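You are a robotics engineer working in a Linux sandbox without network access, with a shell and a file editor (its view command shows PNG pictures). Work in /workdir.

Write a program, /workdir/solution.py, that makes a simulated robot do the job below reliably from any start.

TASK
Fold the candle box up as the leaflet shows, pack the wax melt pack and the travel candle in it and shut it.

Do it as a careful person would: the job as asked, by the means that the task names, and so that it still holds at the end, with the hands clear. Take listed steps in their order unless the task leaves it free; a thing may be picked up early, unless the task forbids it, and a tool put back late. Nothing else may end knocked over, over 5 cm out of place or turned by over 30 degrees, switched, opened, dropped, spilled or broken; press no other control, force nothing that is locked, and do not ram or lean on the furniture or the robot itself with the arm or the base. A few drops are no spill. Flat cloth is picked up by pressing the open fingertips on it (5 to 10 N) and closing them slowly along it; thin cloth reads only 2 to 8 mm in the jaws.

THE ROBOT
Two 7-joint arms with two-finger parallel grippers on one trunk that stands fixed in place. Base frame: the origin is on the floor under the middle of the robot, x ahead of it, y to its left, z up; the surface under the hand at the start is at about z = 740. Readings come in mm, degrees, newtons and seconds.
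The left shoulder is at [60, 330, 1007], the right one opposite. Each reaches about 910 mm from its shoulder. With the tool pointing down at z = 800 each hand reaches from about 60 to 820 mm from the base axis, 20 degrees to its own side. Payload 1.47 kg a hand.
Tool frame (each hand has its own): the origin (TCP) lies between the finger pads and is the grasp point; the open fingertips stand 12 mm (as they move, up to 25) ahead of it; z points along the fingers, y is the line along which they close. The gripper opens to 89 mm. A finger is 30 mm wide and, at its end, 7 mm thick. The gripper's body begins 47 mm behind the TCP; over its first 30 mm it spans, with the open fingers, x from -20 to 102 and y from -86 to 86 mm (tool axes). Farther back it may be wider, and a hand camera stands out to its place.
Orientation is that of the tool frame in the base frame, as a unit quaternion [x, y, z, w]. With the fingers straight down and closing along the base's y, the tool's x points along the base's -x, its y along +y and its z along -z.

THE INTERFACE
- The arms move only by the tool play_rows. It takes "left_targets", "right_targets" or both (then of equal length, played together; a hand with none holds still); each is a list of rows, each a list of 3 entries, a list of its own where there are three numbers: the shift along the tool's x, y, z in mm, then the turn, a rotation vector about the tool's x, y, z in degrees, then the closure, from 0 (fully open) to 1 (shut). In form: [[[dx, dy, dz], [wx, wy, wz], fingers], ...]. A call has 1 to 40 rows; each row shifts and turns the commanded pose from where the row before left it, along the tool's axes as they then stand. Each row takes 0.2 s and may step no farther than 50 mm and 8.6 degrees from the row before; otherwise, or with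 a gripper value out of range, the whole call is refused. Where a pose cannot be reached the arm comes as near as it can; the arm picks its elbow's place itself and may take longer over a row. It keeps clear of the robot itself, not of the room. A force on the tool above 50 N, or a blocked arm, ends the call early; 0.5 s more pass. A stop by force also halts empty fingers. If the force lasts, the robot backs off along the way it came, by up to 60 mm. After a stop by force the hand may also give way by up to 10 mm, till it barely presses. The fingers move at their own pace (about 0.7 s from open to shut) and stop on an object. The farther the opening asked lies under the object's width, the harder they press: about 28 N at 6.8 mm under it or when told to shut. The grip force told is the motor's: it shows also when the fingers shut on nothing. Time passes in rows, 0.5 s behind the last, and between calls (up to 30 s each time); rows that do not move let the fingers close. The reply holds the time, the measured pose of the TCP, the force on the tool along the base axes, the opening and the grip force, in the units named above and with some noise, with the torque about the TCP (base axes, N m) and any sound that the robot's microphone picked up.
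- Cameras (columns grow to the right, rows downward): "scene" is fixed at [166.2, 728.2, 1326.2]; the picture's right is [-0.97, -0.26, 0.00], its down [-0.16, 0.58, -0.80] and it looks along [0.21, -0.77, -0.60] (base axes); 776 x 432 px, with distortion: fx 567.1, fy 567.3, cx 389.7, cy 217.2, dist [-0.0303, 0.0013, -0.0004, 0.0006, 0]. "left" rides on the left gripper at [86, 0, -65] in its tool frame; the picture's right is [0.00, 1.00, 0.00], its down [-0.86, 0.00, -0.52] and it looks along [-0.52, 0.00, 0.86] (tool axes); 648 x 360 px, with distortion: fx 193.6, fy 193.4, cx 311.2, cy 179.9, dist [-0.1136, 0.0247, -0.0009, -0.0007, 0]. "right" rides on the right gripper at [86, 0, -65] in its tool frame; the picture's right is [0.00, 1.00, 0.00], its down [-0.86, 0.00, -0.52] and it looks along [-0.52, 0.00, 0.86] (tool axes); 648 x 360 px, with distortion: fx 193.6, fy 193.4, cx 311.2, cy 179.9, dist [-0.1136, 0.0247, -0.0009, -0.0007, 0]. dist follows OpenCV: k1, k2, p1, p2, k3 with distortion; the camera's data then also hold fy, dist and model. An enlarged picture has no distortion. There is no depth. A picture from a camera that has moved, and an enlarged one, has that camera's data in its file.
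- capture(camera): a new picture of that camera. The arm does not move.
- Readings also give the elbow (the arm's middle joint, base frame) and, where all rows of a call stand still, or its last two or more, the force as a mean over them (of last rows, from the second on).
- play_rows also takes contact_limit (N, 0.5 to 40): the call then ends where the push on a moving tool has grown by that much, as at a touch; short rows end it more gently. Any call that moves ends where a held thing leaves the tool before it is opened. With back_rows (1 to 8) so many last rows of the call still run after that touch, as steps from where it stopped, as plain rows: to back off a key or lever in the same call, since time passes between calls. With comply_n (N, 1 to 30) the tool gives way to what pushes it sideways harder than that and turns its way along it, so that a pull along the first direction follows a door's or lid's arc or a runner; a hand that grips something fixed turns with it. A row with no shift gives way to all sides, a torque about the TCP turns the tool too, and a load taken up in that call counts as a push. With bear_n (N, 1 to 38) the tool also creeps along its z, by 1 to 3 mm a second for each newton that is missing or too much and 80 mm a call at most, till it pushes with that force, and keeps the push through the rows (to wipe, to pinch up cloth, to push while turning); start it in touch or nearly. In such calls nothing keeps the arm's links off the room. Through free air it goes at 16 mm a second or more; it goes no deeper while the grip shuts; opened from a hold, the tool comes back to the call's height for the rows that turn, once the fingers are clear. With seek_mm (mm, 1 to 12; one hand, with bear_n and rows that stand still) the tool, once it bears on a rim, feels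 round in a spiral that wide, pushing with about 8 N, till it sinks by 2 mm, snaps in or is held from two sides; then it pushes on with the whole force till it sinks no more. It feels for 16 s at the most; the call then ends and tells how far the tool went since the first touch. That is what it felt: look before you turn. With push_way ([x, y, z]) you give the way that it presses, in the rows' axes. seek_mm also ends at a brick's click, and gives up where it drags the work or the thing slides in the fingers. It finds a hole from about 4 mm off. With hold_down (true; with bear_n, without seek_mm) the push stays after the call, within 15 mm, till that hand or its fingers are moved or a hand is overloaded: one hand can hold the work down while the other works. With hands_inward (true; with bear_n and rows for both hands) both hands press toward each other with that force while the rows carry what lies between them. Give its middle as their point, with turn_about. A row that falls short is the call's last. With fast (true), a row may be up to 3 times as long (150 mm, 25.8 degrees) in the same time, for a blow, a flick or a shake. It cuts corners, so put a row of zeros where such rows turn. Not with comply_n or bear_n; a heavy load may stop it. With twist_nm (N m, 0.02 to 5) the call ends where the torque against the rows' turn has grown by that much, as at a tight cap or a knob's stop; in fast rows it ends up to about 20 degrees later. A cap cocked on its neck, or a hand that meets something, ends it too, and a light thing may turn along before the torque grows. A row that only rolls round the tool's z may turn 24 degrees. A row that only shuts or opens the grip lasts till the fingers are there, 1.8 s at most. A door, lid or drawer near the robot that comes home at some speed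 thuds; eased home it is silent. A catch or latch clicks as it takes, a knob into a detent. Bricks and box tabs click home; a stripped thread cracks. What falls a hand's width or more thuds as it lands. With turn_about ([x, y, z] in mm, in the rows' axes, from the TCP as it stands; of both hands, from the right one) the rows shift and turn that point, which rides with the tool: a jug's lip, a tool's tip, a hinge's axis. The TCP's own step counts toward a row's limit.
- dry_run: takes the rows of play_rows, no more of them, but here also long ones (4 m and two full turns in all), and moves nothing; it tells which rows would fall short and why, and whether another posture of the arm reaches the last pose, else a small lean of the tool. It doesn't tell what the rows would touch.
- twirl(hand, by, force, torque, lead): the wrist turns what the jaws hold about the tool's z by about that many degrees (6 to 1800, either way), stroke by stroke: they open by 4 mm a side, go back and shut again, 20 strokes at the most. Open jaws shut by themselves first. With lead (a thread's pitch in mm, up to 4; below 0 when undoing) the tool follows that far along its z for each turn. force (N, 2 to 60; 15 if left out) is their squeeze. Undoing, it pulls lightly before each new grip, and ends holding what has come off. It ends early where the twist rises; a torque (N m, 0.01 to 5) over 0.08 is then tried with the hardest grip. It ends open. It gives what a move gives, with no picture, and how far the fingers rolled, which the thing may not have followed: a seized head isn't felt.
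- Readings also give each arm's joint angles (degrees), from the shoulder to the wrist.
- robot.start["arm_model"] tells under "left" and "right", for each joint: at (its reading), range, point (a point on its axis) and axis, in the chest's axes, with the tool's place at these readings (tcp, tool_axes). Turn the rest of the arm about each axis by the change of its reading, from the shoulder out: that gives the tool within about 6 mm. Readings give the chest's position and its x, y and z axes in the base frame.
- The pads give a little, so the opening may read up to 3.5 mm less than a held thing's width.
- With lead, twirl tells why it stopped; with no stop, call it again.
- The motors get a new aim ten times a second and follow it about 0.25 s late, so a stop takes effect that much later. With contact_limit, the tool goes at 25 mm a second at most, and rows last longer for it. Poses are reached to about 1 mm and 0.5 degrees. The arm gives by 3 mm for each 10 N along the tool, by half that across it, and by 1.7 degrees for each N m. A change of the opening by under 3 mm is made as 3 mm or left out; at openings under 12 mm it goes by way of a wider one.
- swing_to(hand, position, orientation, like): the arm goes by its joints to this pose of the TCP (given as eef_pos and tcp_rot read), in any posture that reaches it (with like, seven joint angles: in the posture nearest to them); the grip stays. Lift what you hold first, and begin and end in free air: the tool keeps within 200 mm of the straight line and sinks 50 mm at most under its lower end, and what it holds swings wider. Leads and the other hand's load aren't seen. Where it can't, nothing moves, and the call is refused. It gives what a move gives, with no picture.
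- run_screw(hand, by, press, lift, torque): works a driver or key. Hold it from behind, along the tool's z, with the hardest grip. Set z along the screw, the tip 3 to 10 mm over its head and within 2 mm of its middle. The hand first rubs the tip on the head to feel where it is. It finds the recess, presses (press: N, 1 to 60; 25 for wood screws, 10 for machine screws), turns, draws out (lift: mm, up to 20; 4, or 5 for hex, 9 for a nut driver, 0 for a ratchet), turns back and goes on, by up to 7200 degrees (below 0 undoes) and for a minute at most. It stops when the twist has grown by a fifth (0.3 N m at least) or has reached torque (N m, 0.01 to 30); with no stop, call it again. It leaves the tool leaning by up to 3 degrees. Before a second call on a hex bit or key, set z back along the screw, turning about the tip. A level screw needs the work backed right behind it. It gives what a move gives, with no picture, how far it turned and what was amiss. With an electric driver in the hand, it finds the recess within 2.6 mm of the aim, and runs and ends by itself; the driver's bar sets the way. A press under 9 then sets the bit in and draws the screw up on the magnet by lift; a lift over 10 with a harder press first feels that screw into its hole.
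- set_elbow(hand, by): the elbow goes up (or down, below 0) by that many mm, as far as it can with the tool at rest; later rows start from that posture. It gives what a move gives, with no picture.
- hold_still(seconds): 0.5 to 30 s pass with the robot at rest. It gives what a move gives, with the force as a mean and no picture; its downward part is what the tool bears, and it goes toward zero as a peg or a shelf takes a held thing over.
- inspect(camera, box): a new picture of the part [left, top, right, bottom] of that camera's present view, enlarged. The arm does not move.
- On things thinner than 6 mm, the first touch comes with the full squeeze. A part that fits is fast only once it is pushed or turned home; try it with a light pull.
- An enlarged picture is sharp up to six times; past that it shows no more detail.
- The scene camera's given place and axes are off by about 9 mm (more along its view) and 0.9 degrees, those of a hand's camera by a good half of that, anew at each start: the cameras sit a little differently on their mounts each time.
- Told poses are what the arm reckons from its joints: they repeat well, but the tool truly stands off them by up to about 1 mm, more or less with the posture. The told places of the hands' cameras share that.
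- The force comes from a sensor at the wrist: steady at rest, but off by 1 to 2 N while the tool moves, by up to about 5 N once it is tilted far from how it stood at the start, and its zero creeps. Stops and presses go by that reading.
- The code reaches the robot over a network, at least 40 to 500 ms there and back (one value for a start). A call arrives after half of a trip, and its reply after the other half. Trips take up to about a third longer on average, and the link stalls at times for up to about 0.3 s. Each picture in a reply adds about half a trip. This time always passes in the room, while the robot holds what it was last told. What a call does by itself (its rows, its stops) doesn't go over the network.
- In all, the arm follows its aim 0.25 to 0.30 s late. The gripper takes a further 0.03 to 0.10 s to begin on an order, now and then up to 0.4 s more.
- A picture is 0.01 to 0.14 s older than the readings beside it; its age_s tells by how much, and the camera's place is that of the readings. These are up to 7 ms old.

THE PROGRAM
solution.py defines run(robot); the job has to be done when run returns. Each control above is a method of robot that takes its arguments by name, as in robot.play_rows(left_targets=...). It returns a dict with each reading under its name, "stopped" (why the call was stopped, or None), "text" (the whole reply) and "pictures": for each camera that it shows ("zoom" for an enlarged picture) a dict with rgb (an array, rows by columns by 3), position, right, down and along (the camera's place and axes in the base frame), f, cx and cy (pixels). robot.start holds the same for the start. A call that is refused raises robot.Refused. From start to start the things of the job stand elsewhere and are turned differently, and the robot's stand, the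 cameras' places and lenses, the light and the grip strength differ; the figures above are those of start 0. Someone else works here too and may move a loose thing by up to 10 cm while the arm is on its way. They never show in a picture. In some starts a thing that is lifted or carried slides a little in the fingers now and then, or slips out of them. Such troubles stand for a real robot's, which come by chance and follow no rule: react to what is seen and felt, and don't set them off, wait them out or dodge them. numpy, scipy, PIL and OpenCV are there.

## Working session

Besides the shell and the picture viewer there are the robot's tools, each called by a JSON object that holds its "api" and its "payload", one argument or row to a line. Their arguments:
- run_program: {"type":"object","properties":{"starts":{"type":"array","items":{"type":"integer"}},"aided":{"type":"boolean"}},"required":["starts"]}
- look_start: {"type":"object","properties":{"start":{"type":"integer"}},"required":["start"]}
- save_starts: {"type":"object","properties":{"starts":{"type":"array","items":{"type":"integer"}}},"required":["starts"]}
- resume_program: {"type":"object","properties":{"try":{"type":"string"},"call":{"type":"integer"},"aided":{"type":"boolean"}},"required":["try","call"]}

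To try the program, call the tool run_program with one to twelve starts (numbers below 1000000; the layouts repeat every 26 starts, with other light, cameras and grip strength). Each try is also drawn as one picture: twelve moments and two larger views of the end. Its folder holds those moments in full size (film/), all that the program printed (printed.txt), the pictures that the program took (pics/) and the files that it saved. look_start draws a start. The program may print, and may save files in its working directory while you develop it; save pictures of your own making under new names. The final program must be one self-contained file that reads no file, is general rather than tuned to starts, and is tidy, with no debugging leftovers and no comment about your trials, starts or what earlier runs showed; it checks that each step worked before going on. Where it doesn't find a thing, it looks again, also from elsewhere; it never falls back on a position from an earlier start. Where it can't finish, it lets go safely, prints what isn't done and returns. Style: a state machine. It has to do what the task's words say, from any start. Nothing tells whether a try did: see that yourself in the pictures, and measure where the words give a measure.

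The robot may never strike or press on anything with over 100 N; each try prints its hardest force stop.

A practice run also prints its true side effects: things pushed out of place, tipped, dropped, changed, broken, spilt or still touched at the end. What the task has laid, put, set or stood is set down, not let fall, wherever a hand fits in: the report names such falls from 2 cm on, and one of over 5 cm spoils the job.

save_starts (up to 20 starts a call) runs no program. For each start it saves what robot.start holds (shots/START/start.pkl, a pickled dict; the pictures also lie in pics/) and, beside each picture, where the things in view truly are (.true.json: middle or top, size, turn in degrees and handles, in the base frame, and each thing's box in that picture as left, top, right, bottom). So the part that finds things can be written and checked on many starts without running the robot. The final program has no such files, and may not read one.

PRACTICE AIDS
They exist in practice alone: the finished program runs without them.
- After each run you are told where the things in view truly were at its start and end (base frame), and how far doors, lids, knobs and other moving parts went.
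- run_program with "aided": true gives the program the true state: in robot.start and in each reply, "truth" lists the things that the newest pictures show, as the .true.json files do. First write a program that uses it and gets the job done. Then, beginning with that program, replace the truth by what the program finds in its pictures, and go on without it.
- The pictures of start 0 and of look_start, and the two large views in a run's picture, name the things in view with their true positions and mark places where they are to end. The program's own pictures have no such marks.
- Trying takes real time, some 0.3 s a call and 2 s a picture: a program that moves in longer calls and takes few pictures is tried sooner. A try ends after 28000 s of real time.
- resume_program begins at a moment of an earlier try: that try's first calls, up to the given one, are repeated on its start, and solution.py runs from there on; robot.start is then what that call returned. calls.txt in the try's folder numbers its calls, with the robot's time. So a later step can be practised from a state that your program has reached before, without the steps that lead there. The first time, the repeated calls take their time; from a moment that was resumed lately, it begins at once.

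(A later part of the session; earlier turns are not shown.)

```bash
cd /workdir; cat src/p1_base.py
```

```text
"""Folds the candle box, packs the wax melt pack and the travel candle in it and shuts it.

The job is a state machine (class Job). Every state looks first, acts, and checks what it did.
Motions are written in the box frame: origin in the middle of the box floor on the table,
+Y toward the lid, +X toward the side that is nearer to the robot, z up. The "front" hand works
at the front wall, the "rear" hand at the lid. Lengths are in mm, angles in degrees, forces in N.
"""
import copy
import re
from collections import Counter, namedtuple
from contextlib import suppress
from functools import partial
from itertools import product, takewhile

import cv2
import numpy as np
from scipy.spatial.transform import Rotation

TABLE = 740.0
X, Y, UP = np.eye(3)


class Failed(Exception):
    """A step did not work."""


# ---------------------------------------------------------------------------- geometry

def vec(*values):
    return np.array(values, float)


def sind(angle):
    return np.sin(np.radians(angle))


def cosd(angle):
    return np.cos(np.radians(angle))


def turn(axis, angle):
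    """The rotation about a unit axis."""
    return cv2.Rodrigues(np.radians(angle) * np.asarray(axis, float))[0]


def rotation_between(start, end):
    """The rotation vector that takes one frame to another, in the first one's axes."""
    return Rotation.from_matrix(start.T @ end).as_rotvec(degrees=True)


def unit(vector):
    return vector / np.linalg.norm(vector)


def frame(z, x):
    z = unit(z)
    x = unit(x - z * (x @ z))
    return np.column_stack([x, np.cross(z, x), z])


def cuboid(low, high):
    return np.array(list(product(*zip(low, high))), float)


# ---------------------------------------------------------------------------- arms and grippers

OPEN = 88.8
PAD_HALF_WIDTH = 15.0
PAD_THICKNESS = 6.5
GRIPPER_SOLIDS = [cuboid((-24, -56, z - 28), (36, 56, z)) for z in range(-44, -200, -28)] + [
    cuboid((30, -22, -104), (114, 22, -60)), cuboid((-58, -22, -124), (-24, 22, -76))]
# Balls round the gripper, with some room: x, y, z in the tool frame and the radius.
GRIPPER_BALLS = np.array([(0, 0, -255, 50), (0, 0, -215, 50), (0, 0, -175, 50),
                          (-38, 0, -100, 32), (60, 0, -82, 28), (93, 0, -82, 30),
                          *((0, side * y, z, radius) for side in (1, -1) for y, z, radius in
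                            ((22, -130, 42), (22, -75, 42), (62, -42, 26), (30, 0, 28)))], float)
# Balls round an arm, with more room: the link (upper arm, elbow, forearm, wrist), the percentage
# of its length, the offset to the arm's outer side and the radius.
ARM_BALLS = np.array([(0, 0, -85, 76), (0, 20, -85, 76), (0, 40, -85, 76), (0, 40, 0, 76), (0, 80, 0, 76),
                      (1, 0, -25, 74), (1, 0, 50, 74), (1, 45, 65, 62), (1, 90, 55, 62),
                      (2, 45, 0, 68), (2, 60, 0, 68), (2, 75, 0, 68), (2, 85, 40, 58), (2, 100, 45, 58),
                      (3, 0, 0, 64), (3, 0, -20, 64), (3, 50, -10, 64)])
MAST = vec(-95, 0)      # the post between the robot's arms

Way = namedtuple("Way", "position axes closure")


def tool(camera, lean=0.0, toward=0.0):
    """Fingers down, the camera at one azimuth, the wrist leant toward another."""
    upright = frame(-UP, vec(cosd(camera), sind(camera), 0))
    return turn((-sind(toward), cosd(toward), 0), lean) @ upright


def tip_depth(width):
    """How far the fingertips stand ahead of the TCP at this opening."""
    return np.sqrt(55.0 ** 2 - (width / 2 - 8.9) ** 2) - 29.8


FINGER_EDGE = (-PAD_HALF_WIDTH, 0, tip_depth(0))    # the shut fingertips' edge away from the camera


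def closure(width):
    return float(np.clip(1 - width / OPEN, 0, 1))


def divide(start, end, count):
    """So many even steps from one waypoint to the next."""
    spin = np.radians(rotation_between(start.axes, end.axes))
    return [Way(start.position + share * (end.position - start.position),
                start.axes @ cv2.Rodrigues(share * spin)[0], end.closure)
            for share in np.arange(1, count + 1) / count]


def steps_needed(start, end, step):
    shift = np.linalg.norm(end.position - start.position)
    spin = rotation_between(start.axes, end.axes)
    most = 23.0 if shift < 0.01 and np.linalg.norm(spin[:2]) < 0.01 else 8.0
    return int(np.ceil(max(shift / step, np.linalg.norm(spin) / most, 0.5) - 1e-6))


def gripper_balls(position, axes):
    return np.c_[position + GRIPPER_BALLS[:, :3] @ axes.T, GRIPPER_BALLS[:, 3]]


def crowding(balls, others):
    """Grows as two sets of balls overlap; each is given moment by moment, or once if it is at rest."""
    if balls.ndim == others.ndim == 3:
        balls, others = balls[:len(others)], others[:len(balls)]
    ours, theirs = balls[..., :, None, :], others[..., None, :, :]
    overlap = ours[..., 3] + theirs[..., 3] - np.linalg.norm(ours[..., :3] - theirs[..., :3], axis=-1)
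    return ((np.maximum(0, overlap.max(axis=(0, 2))) / 13) ** 4).sum()


class Chain:
    """An arm's kinematics, for choosing postures that later rows can follow."""

    def __init__(self, start, name):
        model = start["arm_model"][name]
        chest, axes = np.array(start["chest position"]), np.array(start["chest axes"]).T
        self.outward = 1 if name == "left" else -1
        self.home = np.array(model["at"])
        self.low, self.high = np.array(model["range"]).T
        self.points = np.array(model["point"]) @ axes.T + chest
        self.axes = np.array(model["axis"]) @ axes.T
        self.axes /= np.linalg.norm(self.axes, axis=1, keepdims=True)
        self.tcp = axes @ model["tcp"] + chest
        self.tool = Rotation.from_matrix(axes @ np.array(model["tool_axes"]).T).as_matrix()
        self.side_room = np.inf if name == "left" else 450.0

    def forward(self, joints):
        """The tool's position and axes, and each joint's point and axis."""
        spin, shift = np.eye(3), np.zeros(3)
        points, axes = np.empty((7, 3)), np.empty((7, 3))
        for i, angle in enumerate(joints - self.home):
            points[i], axes[i] = spin @ self.points[i] + shift, spin @ self.axes[i]
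            spin = spin @ turn(self.axes[i], angle)
            shift = points[i] - spin @ self.points[i]
        return spin @ self.tcp + shift, spin @ self.tool, points, axes

    @staticmethod
    def jacobian(position, points, axes):
        return np.vstack([np.cross(axes, position - points).T / 300, axes.T])

    def solve(self, way, joints):
        """The joints at a waypoint, found by the least motion from these; None if out of reach."""
        for _ in range(30):
            position, axes, points, joint_axes = self.forward(joints)
            spin = axes @ cv2.Rodrigues(axes.T @ way.axes)[0].ravel()
            error = np.concatenate([(way.position - position) / 300, spin])
            size = np.linalg.norm(error)
            if size < 1e-3:
                return joints
            jacobian = self.jacobian(position, points, joint_axes)
            damped = jacobian @ jacobian.T + 1e-4 * np.eye(6)
            change = jacobian.T @ np.linalg.solve(damped, error * min(1, 0.3 / size))
            joints = joints + np.degrees(change)
        return None

    def limbs(self, position, tool_axes, points, axes):
        """Balls round the arm, from the shoulder to the wrist."""
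        shoulder, elbow, wrist = points[[1, 3, 5]]
        bend = wrist - axes[4] * (axes[4] @ (wrist - elbow))
        starts = np.array([shoulder, elbow, bend, wrist])
        ends = np.array([points[2], (bend + wrist) / 2, wrist, position - 247 * tool_axes[:, 2]])
        link, percent, offset, radius = ARM_BALLS.T
        return np.c_[starts[link] + (ends - starts)[link] * percent[:, None] / 100
                     + self.outward * axes[[1, 3, 5, 5]][link] * offset[:, None], radius]

    def strains(self, joints):
        """Penalties for an arm far out, near the mast or its shoulder, a low elbow, singularities and limits."""
        position, tool_axes, points, axes = pose = self.forward(joints)
        elbow, wrist, flange = self.outward * vec(points[3], points[5], position - 280 * tool_axes[:, 2])[:, 1]
        beyond = max(elbow + 85 * abs(axes[3, 1]), wrist + 15, flange) + 55 - self.side_room
        limbs = self.limbs(*pose)
        gap = (np.linalg.norm(limbs[:, :2] - MAST, axis=1) - limbs[:, 3]).min()
        cramp = np.linalg.norm(limbs[-5:, None, :3] - limbs[:5, :3], axis=-1).min()
        ease = np.linalg.svd(self.jacobian(position, points, axes), compute_uv=False)[-1]
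        margin = np.delete(np.minimum(joints - self.low, self.high - joints), 3).min()
        shortfalls = (beyond, 47 - gap, 140 - cramp, 1250 - points[3, 2], 0.35 - ease, 30 - abs(joints[5]), 30 - margin)
        return ((np.maximum(0, shortfalls) / (17, 11, 13, 60, 0.055, 9, 13)) ** (4, 3, 3, 2, 2, 2, 4)
                * (5, 1, 1, 1, 1, 1, 2))

    def swing_strain(self, path):
        """Grows as a swing takes the arm near things, or the tool down or off the straight line."""
        places = np.array([self.forward(joints)[0] for joints in path])
        astray = np.linalg.norm(places - np.linspace(places[0], places[-1], len(path)), axis=1).max()
        sunk = places[[0, -1], 2].min() - places[:, 2].min()
        return max(self.strains(joints)[:2].sum() for joints in path) + (astray / 110) ** 4 + (sunk / 25) ** 4

    def balls(self, joints):
        """Balls round the arm and the gripper."""
        pose = self.forward(joints)
        return np.vstack([self.limbs(*pose), gripper_balls(*pose[:2])])

    def follow(self, joints, ways):
        """The joints at each waypoint when rows lead through them, and the worst strain on the way."""
        worst, here, path = self.strains(joints), ways[0], []
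        for way in ways:
            count = steps_needed(here, way, 20.0)
            if count > 1:
                for row in divide(here, way, (count + 2) // 3):
                    reached = self.solve(row, joints)
                    joints = joints if reached is None else reached
                    worst = np.maximum(worst, 500 if reached is None else self.strains(joints))
                here = way
            path.append(joints)
        return path, worst.sum()

    def postures(self, way):
        """Some easy postures at a waypoint that differ in the elbow's place or the wrist's roll."""
        offset = way.position - self.points[0]
        bearing = -self.outward * np.degrees(np.arctan2(offset[1], offset[0]))
        found = []
        for swivel, tilt, roll in product((0, -35, 35, -70, 70, -95, 95), (-15, 15, -45, 45), (-110, 110)):
            joints = self.solve(way, vec(bearing + swivel, tilt, -swivel, 120, 0, 60, roll))
            if joints is not None:
                joints = (joints + 180) % 360 - 180
                if self.strains(joints).sum() < 50 and all(np.abs(joints - other).max() > 12 for other in found):
                    found.append(joints)
        return found

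    def ends_a_swing(self, joints):
        """With the upper arm upright, a swing might end with the shoulder turned any way."""
        return abs(joints[1]) > 8 and np.all((self.low < joints) & (joints < self.high))


# How an arm may follow waypoints: by rows alone, or after a swing into a posture. transit holds its
# balls on the way to the first waypoint, limbs the arm's balls at each of them.
Course = namedtuple("Course", "swing cost transit limbs")
Swing = namedtuple("Swing", "start end posture")


class Hand:
    """One hand: its readings and its last waypoint (aim)."""

    def __init__(self, name, readings):
        self.name, self.readings = name, readings
        self.chain = Chain(readings, name)
        self.aim = Way(self.position, self.axes, closure(self.width))

    def read(self, key):
        return np.array(self.readings[f"{self.name}_{key}"], float)

    position = property(lambda self: self.read("eef_pos"))
    axes = property(lambda self: Rotation.from_quat(self.read("tcp_rot")).as_matrix())
    force = property(lambda self: self.read("contact_force"))
    width = property(lambda self: float(self.read("grip_width")))
    joints = property(lambda self: self.read("joint angles"))

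    def aim_where_it_is(self):
        self.aim = Way(self.position, self.axes, self.aim.closure)

    def shifted(self, shift=(0, 0, 0), width=None):
        """The present aim, shifted along the base axes."""
        return Way(self.aim.position + shift, self.aim.axes,
                   self.aim.closure if width is None else closure(width))

    def aloft(self, way, other=(0, 0), room=0):
        """A waypoint near this one with room for a swing, also from the other hand's position."""
        x, y, z = way.position + 60 * UP
        if np.hypot(x - other[0], y - other[1]) < room:
            y = other[1] + room * self.chain.outward
        return Way(vec(min(x, 560), y, max(z, TABLE + 210)), way.axes, self.aim.closure)

    def courses(self, ways, other=None):
        """The courses for following waypoints; with the other hand's position, also those with a swing."""
        chain = self.chain

        def rows(joints, start, end, count):
            return chain.follow(joints, [start, *divide(start, end, count)])

        def onward(joints):
            path, strain = chain.follow(joints, [*ways, self.aloft(ways[-1])])
            return strain, np.array([chain.limbs(*chain.forward(at)) for at in path[:-1]])

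        def course(swing, transit, cost, strain, limbs):
            return Course(swing, cost + strain, np.array([*map(chain.balls, transit[1:])]), limbs)
        direct, cost = rows(self.joints, self.aim, ways[0], 9)
        found = [course(None, direct, cost / 2, *onward(direct[-1]))]
        if other is None:
            return found
        for room in (200, 120, 0):
            start = self.aloft(self.aim, other, room)
            rising, at_first = rows(self.joints, self.aim, start, 3)
            if at_first < 20:
                break
        for posture in chain.postures(ways[0]):
            rest = onward(posture)
            for end in (self.aloft(ways[0], other, 200), start._replace(axes=ways[0].axes)):
                backward, at_last = rows(posture, ways[0], end, 4)
                if chain.ends_a_swing(backward[-1]):
                    swinging = np.linspace(rising[-1], backward[-1], 10)
                    effort = 5 + np.abs(backward[-1] - rising[-1]).sum() / 300 + chain.swing_strain(swinging)
                    found.append(course(Swing(start, end, backward[-1]), [*rising, *swinging, *backward[::-1]],
                                        at_first + at_last / 2 + effort, *rest))
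        return found

    def solids(self):
        """Convex hulls of the gripper's body and the forearm, which may hide things."""
        position, axes = self.position, self.axes
        links = [*self.chain.forward(self.joints)[2][3:6], position - 230 * axes[:, 2]]
        block = cuboid((-48,) * 3, (48,) * 3)
        return ([position + solid @ axes.T for solid in GRIPPER_SOLIDS]
                + [point + block for a, b in zip(links, links[1:]) for point in np.linspace(a, b, 5)])


# One step of a rehearsed state: each hand's waypoint, and the hands that approach theirs in it.
Moment = namedtuple("Moment", "ways approaching")


class Body:
    """Moves both hands through waypoints given in the base frame."""

    def __init__(self, robot):
        self.robot = robot
        self.readings = dict(robot.start)
        self.left, self.right = self.hands = [Hand(n, self.readings) for n in ("left", "right")]
        self.script = []

    def call(self, control, **arguments):
        try:
            reply = getattr(self.robot, control)(**arguments)
        except self.robot.Refused as refusal:
            raise Failed(f"{control} was refused: {refusal}") from None
        self.readings.update(reply)
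        return reply

    def require(self, fine, trouble):
        if not fine:
            raise Failed(trouble)

    def wait(self, seconds):
        self.call("hold_still", seconds=seconds)

    def move(self, hand, *ways, **options):
        return self.play({hand: ways}, **options)

    def play(self, paths, step=35.0, **options):
        """Plays equally long lists of waypoints together; returns the last reply."""
        hands, legs = list(paths), list(zip(*paths.values()))
        for _ in range(12):
            rows, last = [], [hand.aim for hand in hands]
            for leg in legs:
                count = max(steps_needed(a, b, step) for a, b in zip(last, leg))
                rows += zip(*(divide(a, b, count) for a, b in zip(last, leg)))
                last = leg
            reply = self.play_rows(hands, rows[:40], options)
            stop, done = reply["stopped"], 40
            if stop and "left the tool" in stop:
                row = re.search(r"row (\d+)", stop)
                done = int(row.group(1)) - 1 if row else 0
            elif stop and "as was asked" in stop:
                return reply
            elif stop:
                raise Failed(stop)
            legs = rows[done:]
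            if not legs:
                return reply
        raise Failed("the move was interrupted again and again")

    def play_rows(self, hands, rows, options):
        targets = {}
        for hand, ways in zip(hands, zip(*rows)):
            targets[hand.name + "_targets"] = [
                [(a.axes.T @ (b.position - a.position)).tolist(),
                 rotation_between(a.axes, b.axes).tolist(), b.closure]
                for a, b in zip((hand.aim, *ways), ways)]
        reply = self.call("play_rows", **targets, **options)
        misses = re.findall(r"short by ([\d.]+) mm and ([\d.]+) degrees", reply["text"])
        for hand, way in zip(hands, rows[-1]):
            hand.aim = way
            if reply["stopped"] or misses:
                hand.aim_where_it_is()
            elif "bear_n" in options:
                hand.aim = way._replace(position=hand.position)
        if any(float(mm) > 4 or float(degrees) > 4 for mm, degrees in misses):
            raise Failed("a pose was out of reach")
        return reply

    def bear(self, hand, force, direction, seconds=2.0, stay=False, shift=(0, 0, 0)):
        """Pushes along a direction of the base frame; with stay, till the hand is next moved."""
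        if force > 15 and -hand.force @ direction < 4:
            self.bear(hand, 8, direction, 1.0, stay)
        way = hand.aim.axes.T @ unit(direction)
        keep = {"hold_down": True} if stay else {}
        return self.move(hand, *[hand.shifted(shift)] * round(seconds / 0.2), step=3, bear_n=force,
                         push_way=way.tolist(), **keep)

    def rise(self, height, *hands):
        """Lifts hands straight up into free air, where aim and pose agree again."""
        self.play({hand: [hand.shifted(UP * max(0, TABLE + height - hand.aim.position[2]))] * 2
                   for hand in hands})
        for hand in hands:
            if (np.linalg.norm(hand.position - hand.aim.position) > 1.5
                    or np.linalg.norm(rotation_between(hand.axes, hand.aim.axes)) > 1):
                hand.aim_where_it_is()

    def approach(self, hovers):
        """Takes hands to waypoints in free air, the farther one first, in postures fit for what is to follow."""
        ahead = self.moments_ahead(hovers)
        waiting = sorted(hovers, key=lambda hand: hovers[hand].position[0])
        while waiting:
            hand = waiting.pop()
            courses = self.best_courses(hand, ahead, bool(waiting))
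            for other in waiting:
                self.give_way(other, courses[0].transit)
            self.take_course(hand, hovers[hand], courses)

    def other(self, hand):
        return self.right if hand is self.left else self.left

    def moments_ahead(self, hovers):
        """What the script expects from this approach on."""
        while self.script and not self.script[0].approaching:
            self.script.pop(0)
        self.script = self.script[1:]
        return [Moment({hand.name: hovers.get(hand, hand.aim) for hand in self.hands}, ()), *self.script]

    def courses_ahead(self, hand, other, ahead, may_swing):
        """A hand's courses up to its next approach, past the other hand's gripper."""
        ahead = list(takewhile(lambda moment: hand.name not in moment.approaching, ahead))
        gripper = np.array([gripper_balls(*moment.ways[other.name][:2]) for moment in ahead])
        return [course._replace(cost=course.cost + crowding(course.limbs, gripper))
                for course in hand.courses([moment.ways[hand.name] for moment in ahead],
                                           other.position if may_swing else None)]

    def best_courses(self, hand, ahead, other_is_free):
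        """A hand's courses that suit what lies ahead of both arms; best first."""
        other = self.other(hand)
        standing = other.chain.balls(other.joints)
        for may_swing in (False, True):
            theirs = self.courses_ahead(other, hand, ahead, may_swing and other_is_free)
            ours = self.courses_ahead(hand, other, ahead, may_swing)
            costs = [our.cost + (0 if other_is_free else crowding(our.transit, standing))
                     + min(their.cost + crowding(our.limbs, their.limbs) for their in theirs) for our in ours]
            if costs[0] < 12:
                break
        return [ours[i]._replace(cost=costs[i]) for i in np.argsort(costs)]

    def effort(self, script):
        """The least cost of a script that begins with an approach of both hands."""
        return self.best_courses(self.right, [script[0]._replace(approaching=()), *script[1:]], True)[0].cost

    def give_way(self, hand, transit):
        """Moves a hand toward its own side till its arm is clear of the other's transit."""
        ways = [hand.shifted(distance * hand.chain.outward * Y) for distance in range(0, 301, 50)]
        for way, joints in zip(ways, hand.chain.follow(hand.joints, ways)[0]):
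            if crowding(transit, hand.chain.balls(joints)) < 2:
                break
        if way is not ways[0]:
            courses = hand.courses([way], self.other(hand).position)
            self.take_course(hand, way, sorted(courses, key=lambda course: course.cost + crowding(
                transit, course.transit[-1]) + crowding(course.transit, transit[0])))

    def take_course(self, hand, way, courses):
        """Goes to a waypoint by the first of these courses for which the robot finds a way."""
        for course in courses:
            self.require(course.cost < courses[0].cost + 100, f"the {hand.name} arm found no safe way")
            if course.swing is None or self.swing(hand, *course.swing):
                break
        self.move(hand, way, step=45.0)

    def swing(self, hand, start, end, posture):
        """Goes by rows to one waypoint and by the joints to another; tells whether the robot would."""
        if hand.aim is not start:
            self.move(hand, start, step=45.0)
            hand.aim = start
        try:
            self.call("swing_to", hand=hand.name, position=end.position.tolist(), like=posture.tolist(),
                      orientation=Rotation.from_matrix(end.axes).as_quat().tolist())
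        except Failed:
            return False
        hand.aim = end
        self.require(np.linalg.norm(hand.position - end.position) < 5 and np.abs(hand.joints - posture).max() < 40,
                     "the arm did not reach its posture")
        return True
```

```bash
cd /workdir; cat src/p2_vision.py
```

```text
# ---------------------------------------------------------------------------- the things' shapes

HALF = 1.3                      # half the card's thickness; hinges lie this high
FLOOR_X, FLOOR_Y = 69.0, 64.0   # hinge lines round the floor
EAR_Y = 60.7
SIDE, WALL, WALL_TOP = 39.5, 39.0, 7.0
LID_X, LID, FLAP = 64.4, 118.0, 30.0
FRONT_MIDDLE = -60.5            # middle of the doubled front wall

Panel = namedtuple("Panel", "name parent hinge outward outline")


def symmetric(*half):
    return [*half, *((-x, y) for x, y in reversed(half))]


def box_panels():
    """The flat blank's convex panels, parents first; each folds upward about its hinge."""
    panels = [
        Panel("floor", None, None, None, symmetric((69, -64), (69, 64))),
        Panel("front", "floor", (0, -64), -Y, symmetric((70.5, -103), (70.5, -64))),
        Panel("top", "front", (0, -103), -Y, symmetric((66, -110), (66, -103))),
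        Panel("inner", "top", (0, -110), -Y, symmetric((63, -148), (66, -110))),
        Panel("back", "floor", (0, 64), Y, symmetric((70.5, 64), (70.5, 103))),
        Panel("lid", "back", (0, 103), Y, symmetric((64.4, 103), (64.4, 221))),
        Panel("flap", "lid", (0, 221), Y, symmetric((58.5, 221), (58.5, 236), (47.5, 251)))]
    wing = [(0, 6), (5, 8), (12, 12), (19, 20), (26, 30), (31, 40), (31, 98), (0, 109)]
    for side, s in (("near", 1), ("far", -1)):
        def flipped(*points):
            return [(s * x, y) for x, y in points]
        panels += [
            Panel(side, "floor", (s * 69, 0), s * X,
                  flipped((69, -60.7), (108.5, -60.7), (108.5, 60.7), (69, 60.7))),
            Panel(side + " front ear", side, (0, -60.7), -Y,
                  flipped((71.5, -60.7), (71.5, -111), (96.5, -111), (106.5, -92), (106.5, -60.7))),
            Panel(side + " back ear", side, (0, 60.7), Y,
                  flipped((71.5, 60.7), (71.5, 107), (97.5, 107), (106.5, 89), (106.5, 60.7))),
            Panel(side + " wing", "lid", (s * 64.4, 0), s * X,
                  flipped(*((64.4 + depth, 103 + along) for depth, along in wing))),
            Panel(side + " tab", "inner", None, None,
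                  flipped((19.5, -148), (19.5, -151.3), (56, -151.3), (56, -148)))]
    return panels


def prism(outline, height):
    return np.array([(x, y, z) for z in (0, height) for x, y in outline], float)


PANELS = box_panels()
SLABS = [prism(panel.outline, 2 * HALF) for panel in PANELS]
HINGES = [panel.name for panel in PANELS if panel.hinge is not None]


def box_axes(box):
    """The box frame's axes; they are left-handed when the lid lies to the robot's left."""
    return turn(UP, box["yaw"]) * (box["mirror"], 1, 1)


def box_solids(box):
    """The panels' corners in the base frame.

    box holds x, y, yaw, mirror, each hinge's angle, how far the floor has risen about the near
    side's hinge, and its pitch about the blank's front end.
    """
    spin, shift = box_axes(box), vec(box["x"], box["y"], TABLE)
    for pivot, tilt in ((-150 * Y, turn(X, box["pitch"])), (vec(FLOOR_X, 0, HALF), turn(Y, box["rise"]))):
        spin, shift = spin @ tilt, shift + spin @ (pivot - tilt @ pivot)
    placed, solids = {None: (spin, shift)}, []
    for panel, slab in zip(PANELS, SLABS):
        spin, shift = placed[panel.parent]
        if panel.hinge is not None:
            angle = box[panel.name] + box["rise"] * (panel.name == "near")
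            hinge = vec(*panel.hinge, HALF)
            fold = turn((panel.outward[1], -panel.outward[0], 0), angle)
            spin, shift = spin @ fold, shift + spin @ (hinge - fold @ hinge)
        placed[panel.name] = spin, shift
        solids.append(slab @ spin.T + shift)
    return solids


def rings(*sizes):
    """Level circles, each given by its radius and height."""
    return np.array([(radius * cosd(angle), radius * sind(angle), height)
                     for radius, height in sizes for angle in range(0, 360, 20)])


# label: the part of the top that is not of the item's colour; slot: its place in the box frame;
# camera: where the hand's camera points there.
Item = namedtuple("Item", "name colour shape label width slot camera")
WAX = Item("wax melt pack", "mint", prism(symmetric((25, -46), (25, 46)), 24), None, 50, (-24, 5), -90)
CANDLE = Item("travel candle", "copper", rings((25, 0), (27, 23), (25.5, 28)), rings((23, 28)), 54, (33, 5), 180)


def wall_form(front, top, inner, sides, ears):
    return {"front": front, "top": top, "inner": inner, "near": sides, "far": sides,
            "near front ear": ears, "far front ear": ears}


def lid_form(back, lid, wings, flap):
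    return {"back": back, "lid": lid, "near wing": wings, "far wing": wings, "flap": flap}


# How the front wall may be found while it is being folded, and the lid while it is being shut.
WALL_FLAT, WALL_RAISED = wall_form(2, 0, 0, 76, 83), wall_form(48, 5, 5, 76, 83)
WALL_CURLED, WALL_LOCKED = wall_form(52, 34, 69, 76, 83), wall_form(89, 84, 96, 88, 90)
SPRUNG_OPEN, WINGS_IN = lid_form(50, 35, 55, 54), lid_form(90, 70, 86, 54)
FLAP_OUTSIDE, FLAP_IN = lid_form(87, 81, 86, 52), lid_form(87, 89, 86, 89)


# ---------------------------------------------------------------------------- seeing

CANVAS = (820, 440)
CELL = 4.0
PLAN = np.stack(np.meshgrid(np.arange(100, 820, CELL), np.arange(-560, 640, CELL), [TABLE],
                            indexing="ij"), -1)[:, :, 0]


class Camera:
    """A hand camera: its lens, the table's colour in it and how it truly sits on its mount."""

    def __init__(self, picture):
        self.focal, self.centre = picture["f"], (vec(*CANVAS) - 1) / 2
        lens = np.array([[picture["f"], 0, picture["cx"]],
                         [0, picture.get("fy", picture["f"]), picture["cy"]], [0, 0, 1]])
        ideal = np.array([[self.focal, 0, self.centre[0]], [0, self.focal, self.centre[1]], [0, 0, 1]])
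        self.maps = cv2.initUndistortRectifyMap(lens, np.array(picture.get("dist", np.zeros(5))), None,
                                                ideal, CANVAS, cv2.CV_32FC1)
        self.error = np.zeros(6)
        self.white = None


class View:
    """A picture without distortion, its colours told apart relative to the table's."""

    def __init__(self, camera, picture, solids):
        self.camera = camera
        self.position = np.array(picture["position"], float)
        self.axes = np.array([picture[key] for key in ("right", "down", "along")], float)
        raw = np.asarray(picture["rgb"], np.float32)
        rgb = cv2.remap(cv2.GaussianBlur(raw, (0, 0), 0.7), *camera.maps, cv2.INTER_LINEAR)
        inside = cv2.remap(np.ones(raw.shape[:2], np.float32), *camera.maps, cv2.INTER_LINEAR) > 0.99
        in_front = [solid for solid in solids if self.local(solid)[:, 2].min() > 10]
        self.seen = inside & (self.draw(in_front) == 0)
        if camera.white is None:
            table = self.sample(rgb * self.seen[..., None], PLAN[55:115, 75:225]).reshape(-1, 3)
            pale = table.min(axis=1)
            camera.white = np.median(table[pale >= np.percentile(pale[pale > 0], 60)], axis=0) + 2
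        self.rgb = (rgb + 2) / camera.white
        red, self.light, blue = np.log(self.rgb).transpose(2, 0, 1)
        ruddy, warm = red - self.light, self.light - blue
        brown = ruddy > 0.07 - 0.028 * self.light
        self.card = self.seen & brown & (warm < 0.55) & (ruddy < 0.32) & (self.light > -1.9)
        self.bare = self.seen & ~brown & (self.light > -1.3)
        self.cloth = (warm > 0.5) | (ruddy < -0.13)
        green = cv2.GaussianBlur(warm / 2 - ruddy, (0, 0), 1.0)
        off_cloth = cv2.blur(np.float32(self.cloth), (11, 11)) < 0.25
        self.colours = {"mint": (green > 0.035) & off_cloth & (self.light > -1.3),
                        "copper": (ruddy > np.maximum(0.11, 0.85 * warm + 0.02)) & (warm > 0.04) & (self.light > -1.8)}

    def local(self, points):
        local = (points - self.position) @ self.axes.T
        error = self.camera.error
        return local @ cv2.Rodrigues(np.radians(error[3:]))[0].T + error[:3]

    def project(self, points):
        local = self.local(points)
        return local[..., :2] / np.maximum(local[..., 2:], 10) * self.camera.focal + self.camera.centre

    def sample(self, image, points):
        return self.lookup(image, self.project(points))

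    @staticmethod
    def lookup(image, pixels):
        return cv2.remap(image.astype(np.float32, copy=False), pixels.astype(np.float32), None,
                         cv2.INTER_LINEAR)

    def draw(self, solids):
        """The mask that convex solids cover."""
        mask = np.zeros(CANVAS[::-1], np.uint8)
        for solid in solids:
            corners = np.round(np.clip(self.project(solid), -4000, 4000) * 8).astype(np.int32)
            cv2.fillConvexPoly(mask, cv2.convexHull(corners), 1, shift=3)
        return mask

    def outline(self, solids):
        """Points on the solids' common silhouette: two corners, the share between, the normal.

        The normal is the unit of later measures: a pixel long, or a millimetre where that is more.
        """
        rows, first = [], 0
        for solid in solids:
            pixels, depths = self.project(solid), self.local(solid)[:, 2]
            if depths.min() > 15:
                hull = cv2.convexHull(pixels.astype(np.float32), returnPoints=False).ravel()
                for a, b in zip(hull, np.roll(hull, -1)):
                    edge = pixels[b] - pixels[a]
                    length = np.linalg.norm(edge)
                    count = int(min(length, np.linalg.norm(solid[b] - solid[a])) / 3)
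                    for share in (np.arange(count) + 0.5) / max(count, 1):
                        size = max(1, self.camera.focal * ((1 - share) / depths[a] + share / depths[b]))
                        rows.append((first + a, first + b, share, *(size / length * vec(edge[1], -edge[0]))))
            first += len(solid)
        rows = np.array(rows).reshape(-1, 5)
        if len(rows):
            beyond = self.trace(np.vstack(solids), rows) + 2 * rows[:, 3:]
            rows = rows[self.lookup(self.draw(solids), beyond[None])[0] < 0.2]
        return rows

    def trace(self, corners, rows):
        pixels = self.project(corners)
        a, b = pixels[rows[:, 0].astype(int)], pixels[rows[:, 1].astype(int)]
        return a + rows[:, 2:3] * (b - a)

    def edges(self, pixels, normals, span):
        """How far along each normal the card ends (nan if it doesn't), and where that can be told."""
        reach = np.arange(-span, span + 0.1, 0.5)
        lines = pixels[:, None] + reach[:, None] * normals[:, None]
        card, bare = self.lookup(self.card, lines), self.lookup(self.bare, lines)
        drop = cv2.blur(card[:, :-1] * bare[:, 1:], (3, 1))
        middle = reach[np.argmax(drop * (1 - 0.01 * np.abs(reach[1:])), axis=1)] + 0.25
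        close = pixels[:, None] + (middle[:, None] + np.arange(-3, 3.1, 0.5))[..., None] * normals[:, None]
        tint = self.lookup(self.rgb[..., 0] - self.rgb[..., 1], close)
        inner, outer = tint[:, :2].mean(axis=1), tint[:, -2:].mean(axis=1)
        share = np.clip((tint - outer[:, None]) / np.maximum(inner - outer, 1e-3)[:, None], 0, 1)
        offset = middle - 3.25 + 0.5 * share.sum(axis=1)
        clean = ((drop.max(axis=1) > 0.1) & (inner - outer > 0.012)
                 & (self.lookup(self.bare, close[:, -3:]).min(axis=1) > 0.5))
        telling = (card + bare)[:, np.abs(reach) <= 3].min(axis=1) > 0.5
        return np.where(clean, offset, np.nan), telling


def climb(score, guess, steps, rounds):
    """Pattern search over the entries named in steps, halving them after each round."""
    best, top = dict(guess), score(guess)
    for scale in 0.5 ** np.arange(rounds):
        for _ in range(6):
            before = top
            for key, sign in product(steps, (1, -1)):
                trial = {**best, key: best[key] + sign * scale * steps[key]}
                value = score(trial)
                if value > top:
                    best, top = trial, value
            if top == before:
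                break
    return best, top


def find_blank(views):
    """The flat blank's rough x, y and yaw anywhere on the table, and how well it matches."""
    evidence = sum(view.sample(view.card.astype(int) - view.bare, PLAN) for view in views) / len(views)
    evidence = np.pad(evidence, 70).astype(np.float32)
    best = (-np.inf, 0, 0, 0)
    for yaw in range(0, 360, 4):
        shape = np.zeros((141, 141), np.uint8)
        for slab in SLABS:
            corners = (slab @ turn(UP, yaw).T)[:, 1::-1] / CELL + 70
            cv2.fillConvexPoly(shape, cv2.convexHull(np.round(corners * 8).astype(np.int32)), 1, shift=3)
        template = 2.0 * shape - cv2.dilate(shape, np.ones((9, 9), np.uint8))
        match = cv2.matchTemplate(evidence, template.astype(np.float32), cv2.TM_CCORR)
        cell = np.unravel_index(match.argmax(), match.shape)
        best = max(best, (match[cell] / np.abs(template).sum(), *PLAN[cell][:2], yaw))
    return best


def match_box(views, box, steps):
    """Coarse fit: lays the box over as much card and as little bare table as it can."""
    evidence = [view.card.astype(np.float32) - view.bare for view in views]

    def score(trial):
        solids = box_solids(trial)
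        return sum(cv2.mean(image * view.draw(solids))[0] for view, image in zip(views, evidence))
    return climb(score, box, steps, 4)[0]


Fit = namedtuple("Fit", "box agreement doubt")


def fit_box(views, box, spread, cameras=(), spans=(9, 6, 4, 3, 3)):
    """Fine fit of the box's silhouette to the card's edges.

    spread gives the entries that may change, each with its prior deviation. The mounts of the
    cameras named are fitted along with them. The result tells the share of each view's
    silhouette that lies on an edge, and each entry's remaining deviation.
    """
    keys, prior, box = list(spread), box, dict(box)
    deviation = np.r_[[spread[key] for key in keys], np.tile([5, 5, 5, 0.6, 0.6, 0.6], len(cameras))]
    for span in spans:
        solids = box_solids(box)
        corners = np.vstack(solids)
        nudged = [np.vstack(box_solids({**box, key: box[key] + 0.1})) for key in keys]
        normal_matrix = np.diag(deviation ** -2.0)
        pull = np.concatenate([[prior[key] - box[key] for key in keys],
                               *(-camera.error for camera in cameras)]) / deviation ** 2
        agreement = []
        for view in views:
            rows = view.outline(solids)
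            if len(rows) < 10:
                continue
            pixels, normals = view.trace(corners, rows), rows[:, 3:]
            moved = [view.trace(other, rows) for other in nudged]
            for camera, i in product(cameras, range(6)):
                camera.error[i] += 0.1
                moved.append(view.trace(corners, rows))
                camera.error[i] -= 0.1
            slopes = (((np.array(moved) - pixels) * normals).sum(axis=2) / (normals ** 2).sum(axis=1)).T / 0.1
            offsets, telling = view.edges(pixels, normals, span)
            found = np.isfinite(offsets)
            offsets = np.where(found, offsets, 0)
            weights = found / (1 + (offsets / (span / 3.5)) ** 2) ** 2 / 1.5 ** 2
            normal_matrix += slopes.T @ (slopes * weights[:, None])
            pull += slopes.T @ (weights * offsets)
            agreement.append(((found & telling & (np.abs(offsets) < 1.8)).sum(), telling.sum()))
        covariance = np.linalg.inv(normal_matrix)
        change = covariance @ pull
        for key, value in zip(keys, change):
            box[key] += value
        for camera, value in zip(cameras, change[len(keys):].reshape(-1, 6)):
            camera.error += value
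    return Fit(box, np.array(agreement).reshape(-1, 2), dict(zip(keys, np.sqrt(np.diag(covariance)))))


def placed(shape, place):
    return shape @ turn(UP, place["yaw"]).T + (place["x"], place["y"], place["z"])


def find_item(item, views, region, base=TABLE):
    """The item's x, y and yaw within a region of the plan, or None if it isn't to be seen there."""
    masks = [view.colours[item.colour] & view.seen for view in views]
    known = [mask | view.card | (view.seen & (view.light > -1.1)) for view, mask in zip(views, masks)]
    halfway = PLAN + UP * (base - TABLE + item.shape[:, 2].mean())
    plan = sum(view.sample(mask, halfway) for view, mask in zip(views, masks))
    density = (cv2.GaussianBlur(plan, (0, 0), 5) - cv2.GaussianBlur(plan, (0, 0), 12)) * region

    def overlap(place):
        both = either = 0
        solid = placed(item.shape, place)
        for view, coloured, telling in zip(views, masks, known):
            inner = view.draw([solid]) > 0
            outer = view.draw([1.8 * solid - 0.8 * solid.mean(axis=0)]) > 0
            if item.label is not None:
                inner &= view.draw([placed(item.label, place)]) == 0
            both += np.count_nonzero(inner & coloured)
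            either += np.count_nonzero((inner & telling) | (outer & coloured))
        return both / (either + 30)

    if item is CANDLE:
        steps, offsets = {"x": 6, "y": 6}, list(product(range(-27, 28, 9), range(-27, 28, 9), [0]))
    else:
        steps, offsets = {"x": 12, "y": 12, "yaw": 12}, list(product([0], [0], range(0, 180, 20)))
    best, top = None, 0.45
    for _ in range(6):
        cell = np.unravel_index(density.argmax(), density.shape)
        if density[cell] < 0.02:
            break
        cv2.circle(density, (int(cell[1]), int(cell[0])), 15, 0, cv2.FILLED)
        x, y, _ = PLAN[cell]
        seeds = [{"x": x + dx, "y": y + dy, "z": base, "yaw": yaw} for dx, dy, yaw in offsets]
        place, value = climb(overlap, max(seeds, key=overlap), steps, 5)
        corners = placed(item.shape, place)[None]
        if value > top and max(view.sample(view.seen, corners).mean() for view in views) > 0.8:
            best, top = place, value
    return best


def cloth_plan(views):
    """The cells of the plan that most views show under cloth."""
    votes = sum(view.sample(view.cloth & view.seen, PLAN) for view in views)
    voters = sum(view.sample(view.seen & (view.light > -1.3), PLAN) for view in views)
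    return votes > 0.6 * voters + 0.1


def work_area(views, box):
    """The x of the table's front edge, and the y of the cloths on both sides of the blank."""
    middle = np.abs(PLAN[0, :, 1] - box["y"]) < 250
    steps = 0
    for view in views:
        light = view.sample(view.light, PLAN)
        seen = cv2.erode(view.sample(view.seen & ~view.card, PLAN), np.ones((5, 5))) > 0.99
        steps = steps + (np.clip(light[2:] - light[:-2], -0.3, 0.3) * (seen[2:] & seen[:-2]))[:, middle]
    ahead = PLAN[1:-1, 0, 0]
    edge = ahead[np.argmax(steps.sum(axis=1) * (ahead < box["x"]))]
    band = (PLAN[:, 0, 0] > edge + 20) & (PLAN[:, 0, 0] < edge + 220)
    taken = PLAN[0, cloth_plan(views)[band].sum(axis=0) >= 4, 1]
    right = max(taken[taken < box["y"] - 100], default=box["y"] - 320)
    left = min(taken[taken > box["y"] + 100], default=box["y"] + 320)
    return edge, right, left


def find_snag(views, box):
    """Where to pinch a cloth that lies on the blank's end; None if the blank is free."""
    card = np.zeros(PLAN.shape[:2], np.uint8)
    for solid in box_solids(box):
        cells = np.round((solid - PLAN[0, 0])[:, 1::-1] / CELL).astype(np.int32)
        cv2.fillConvexPoly(card, cv2.convexHull(cells), 1)
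    cloth = np.uint8(cloth_plan(views))
    solid = CELL * cv2.distanceTransform(cloth, cv2.DIST_L2, 5) >= 12
    distance = CELL * (cv2.distanceTransform(1 - card, cv2.DIST_L2, 5) - cv2.distanceTransform(card, cv2.DIST_L2, 5))
    if not solid.any() or distance[solid].min() > 18:
        return None
    return PLAN[solid & (distance < distance[solid].min() + 5)].mean(axis=0)
```

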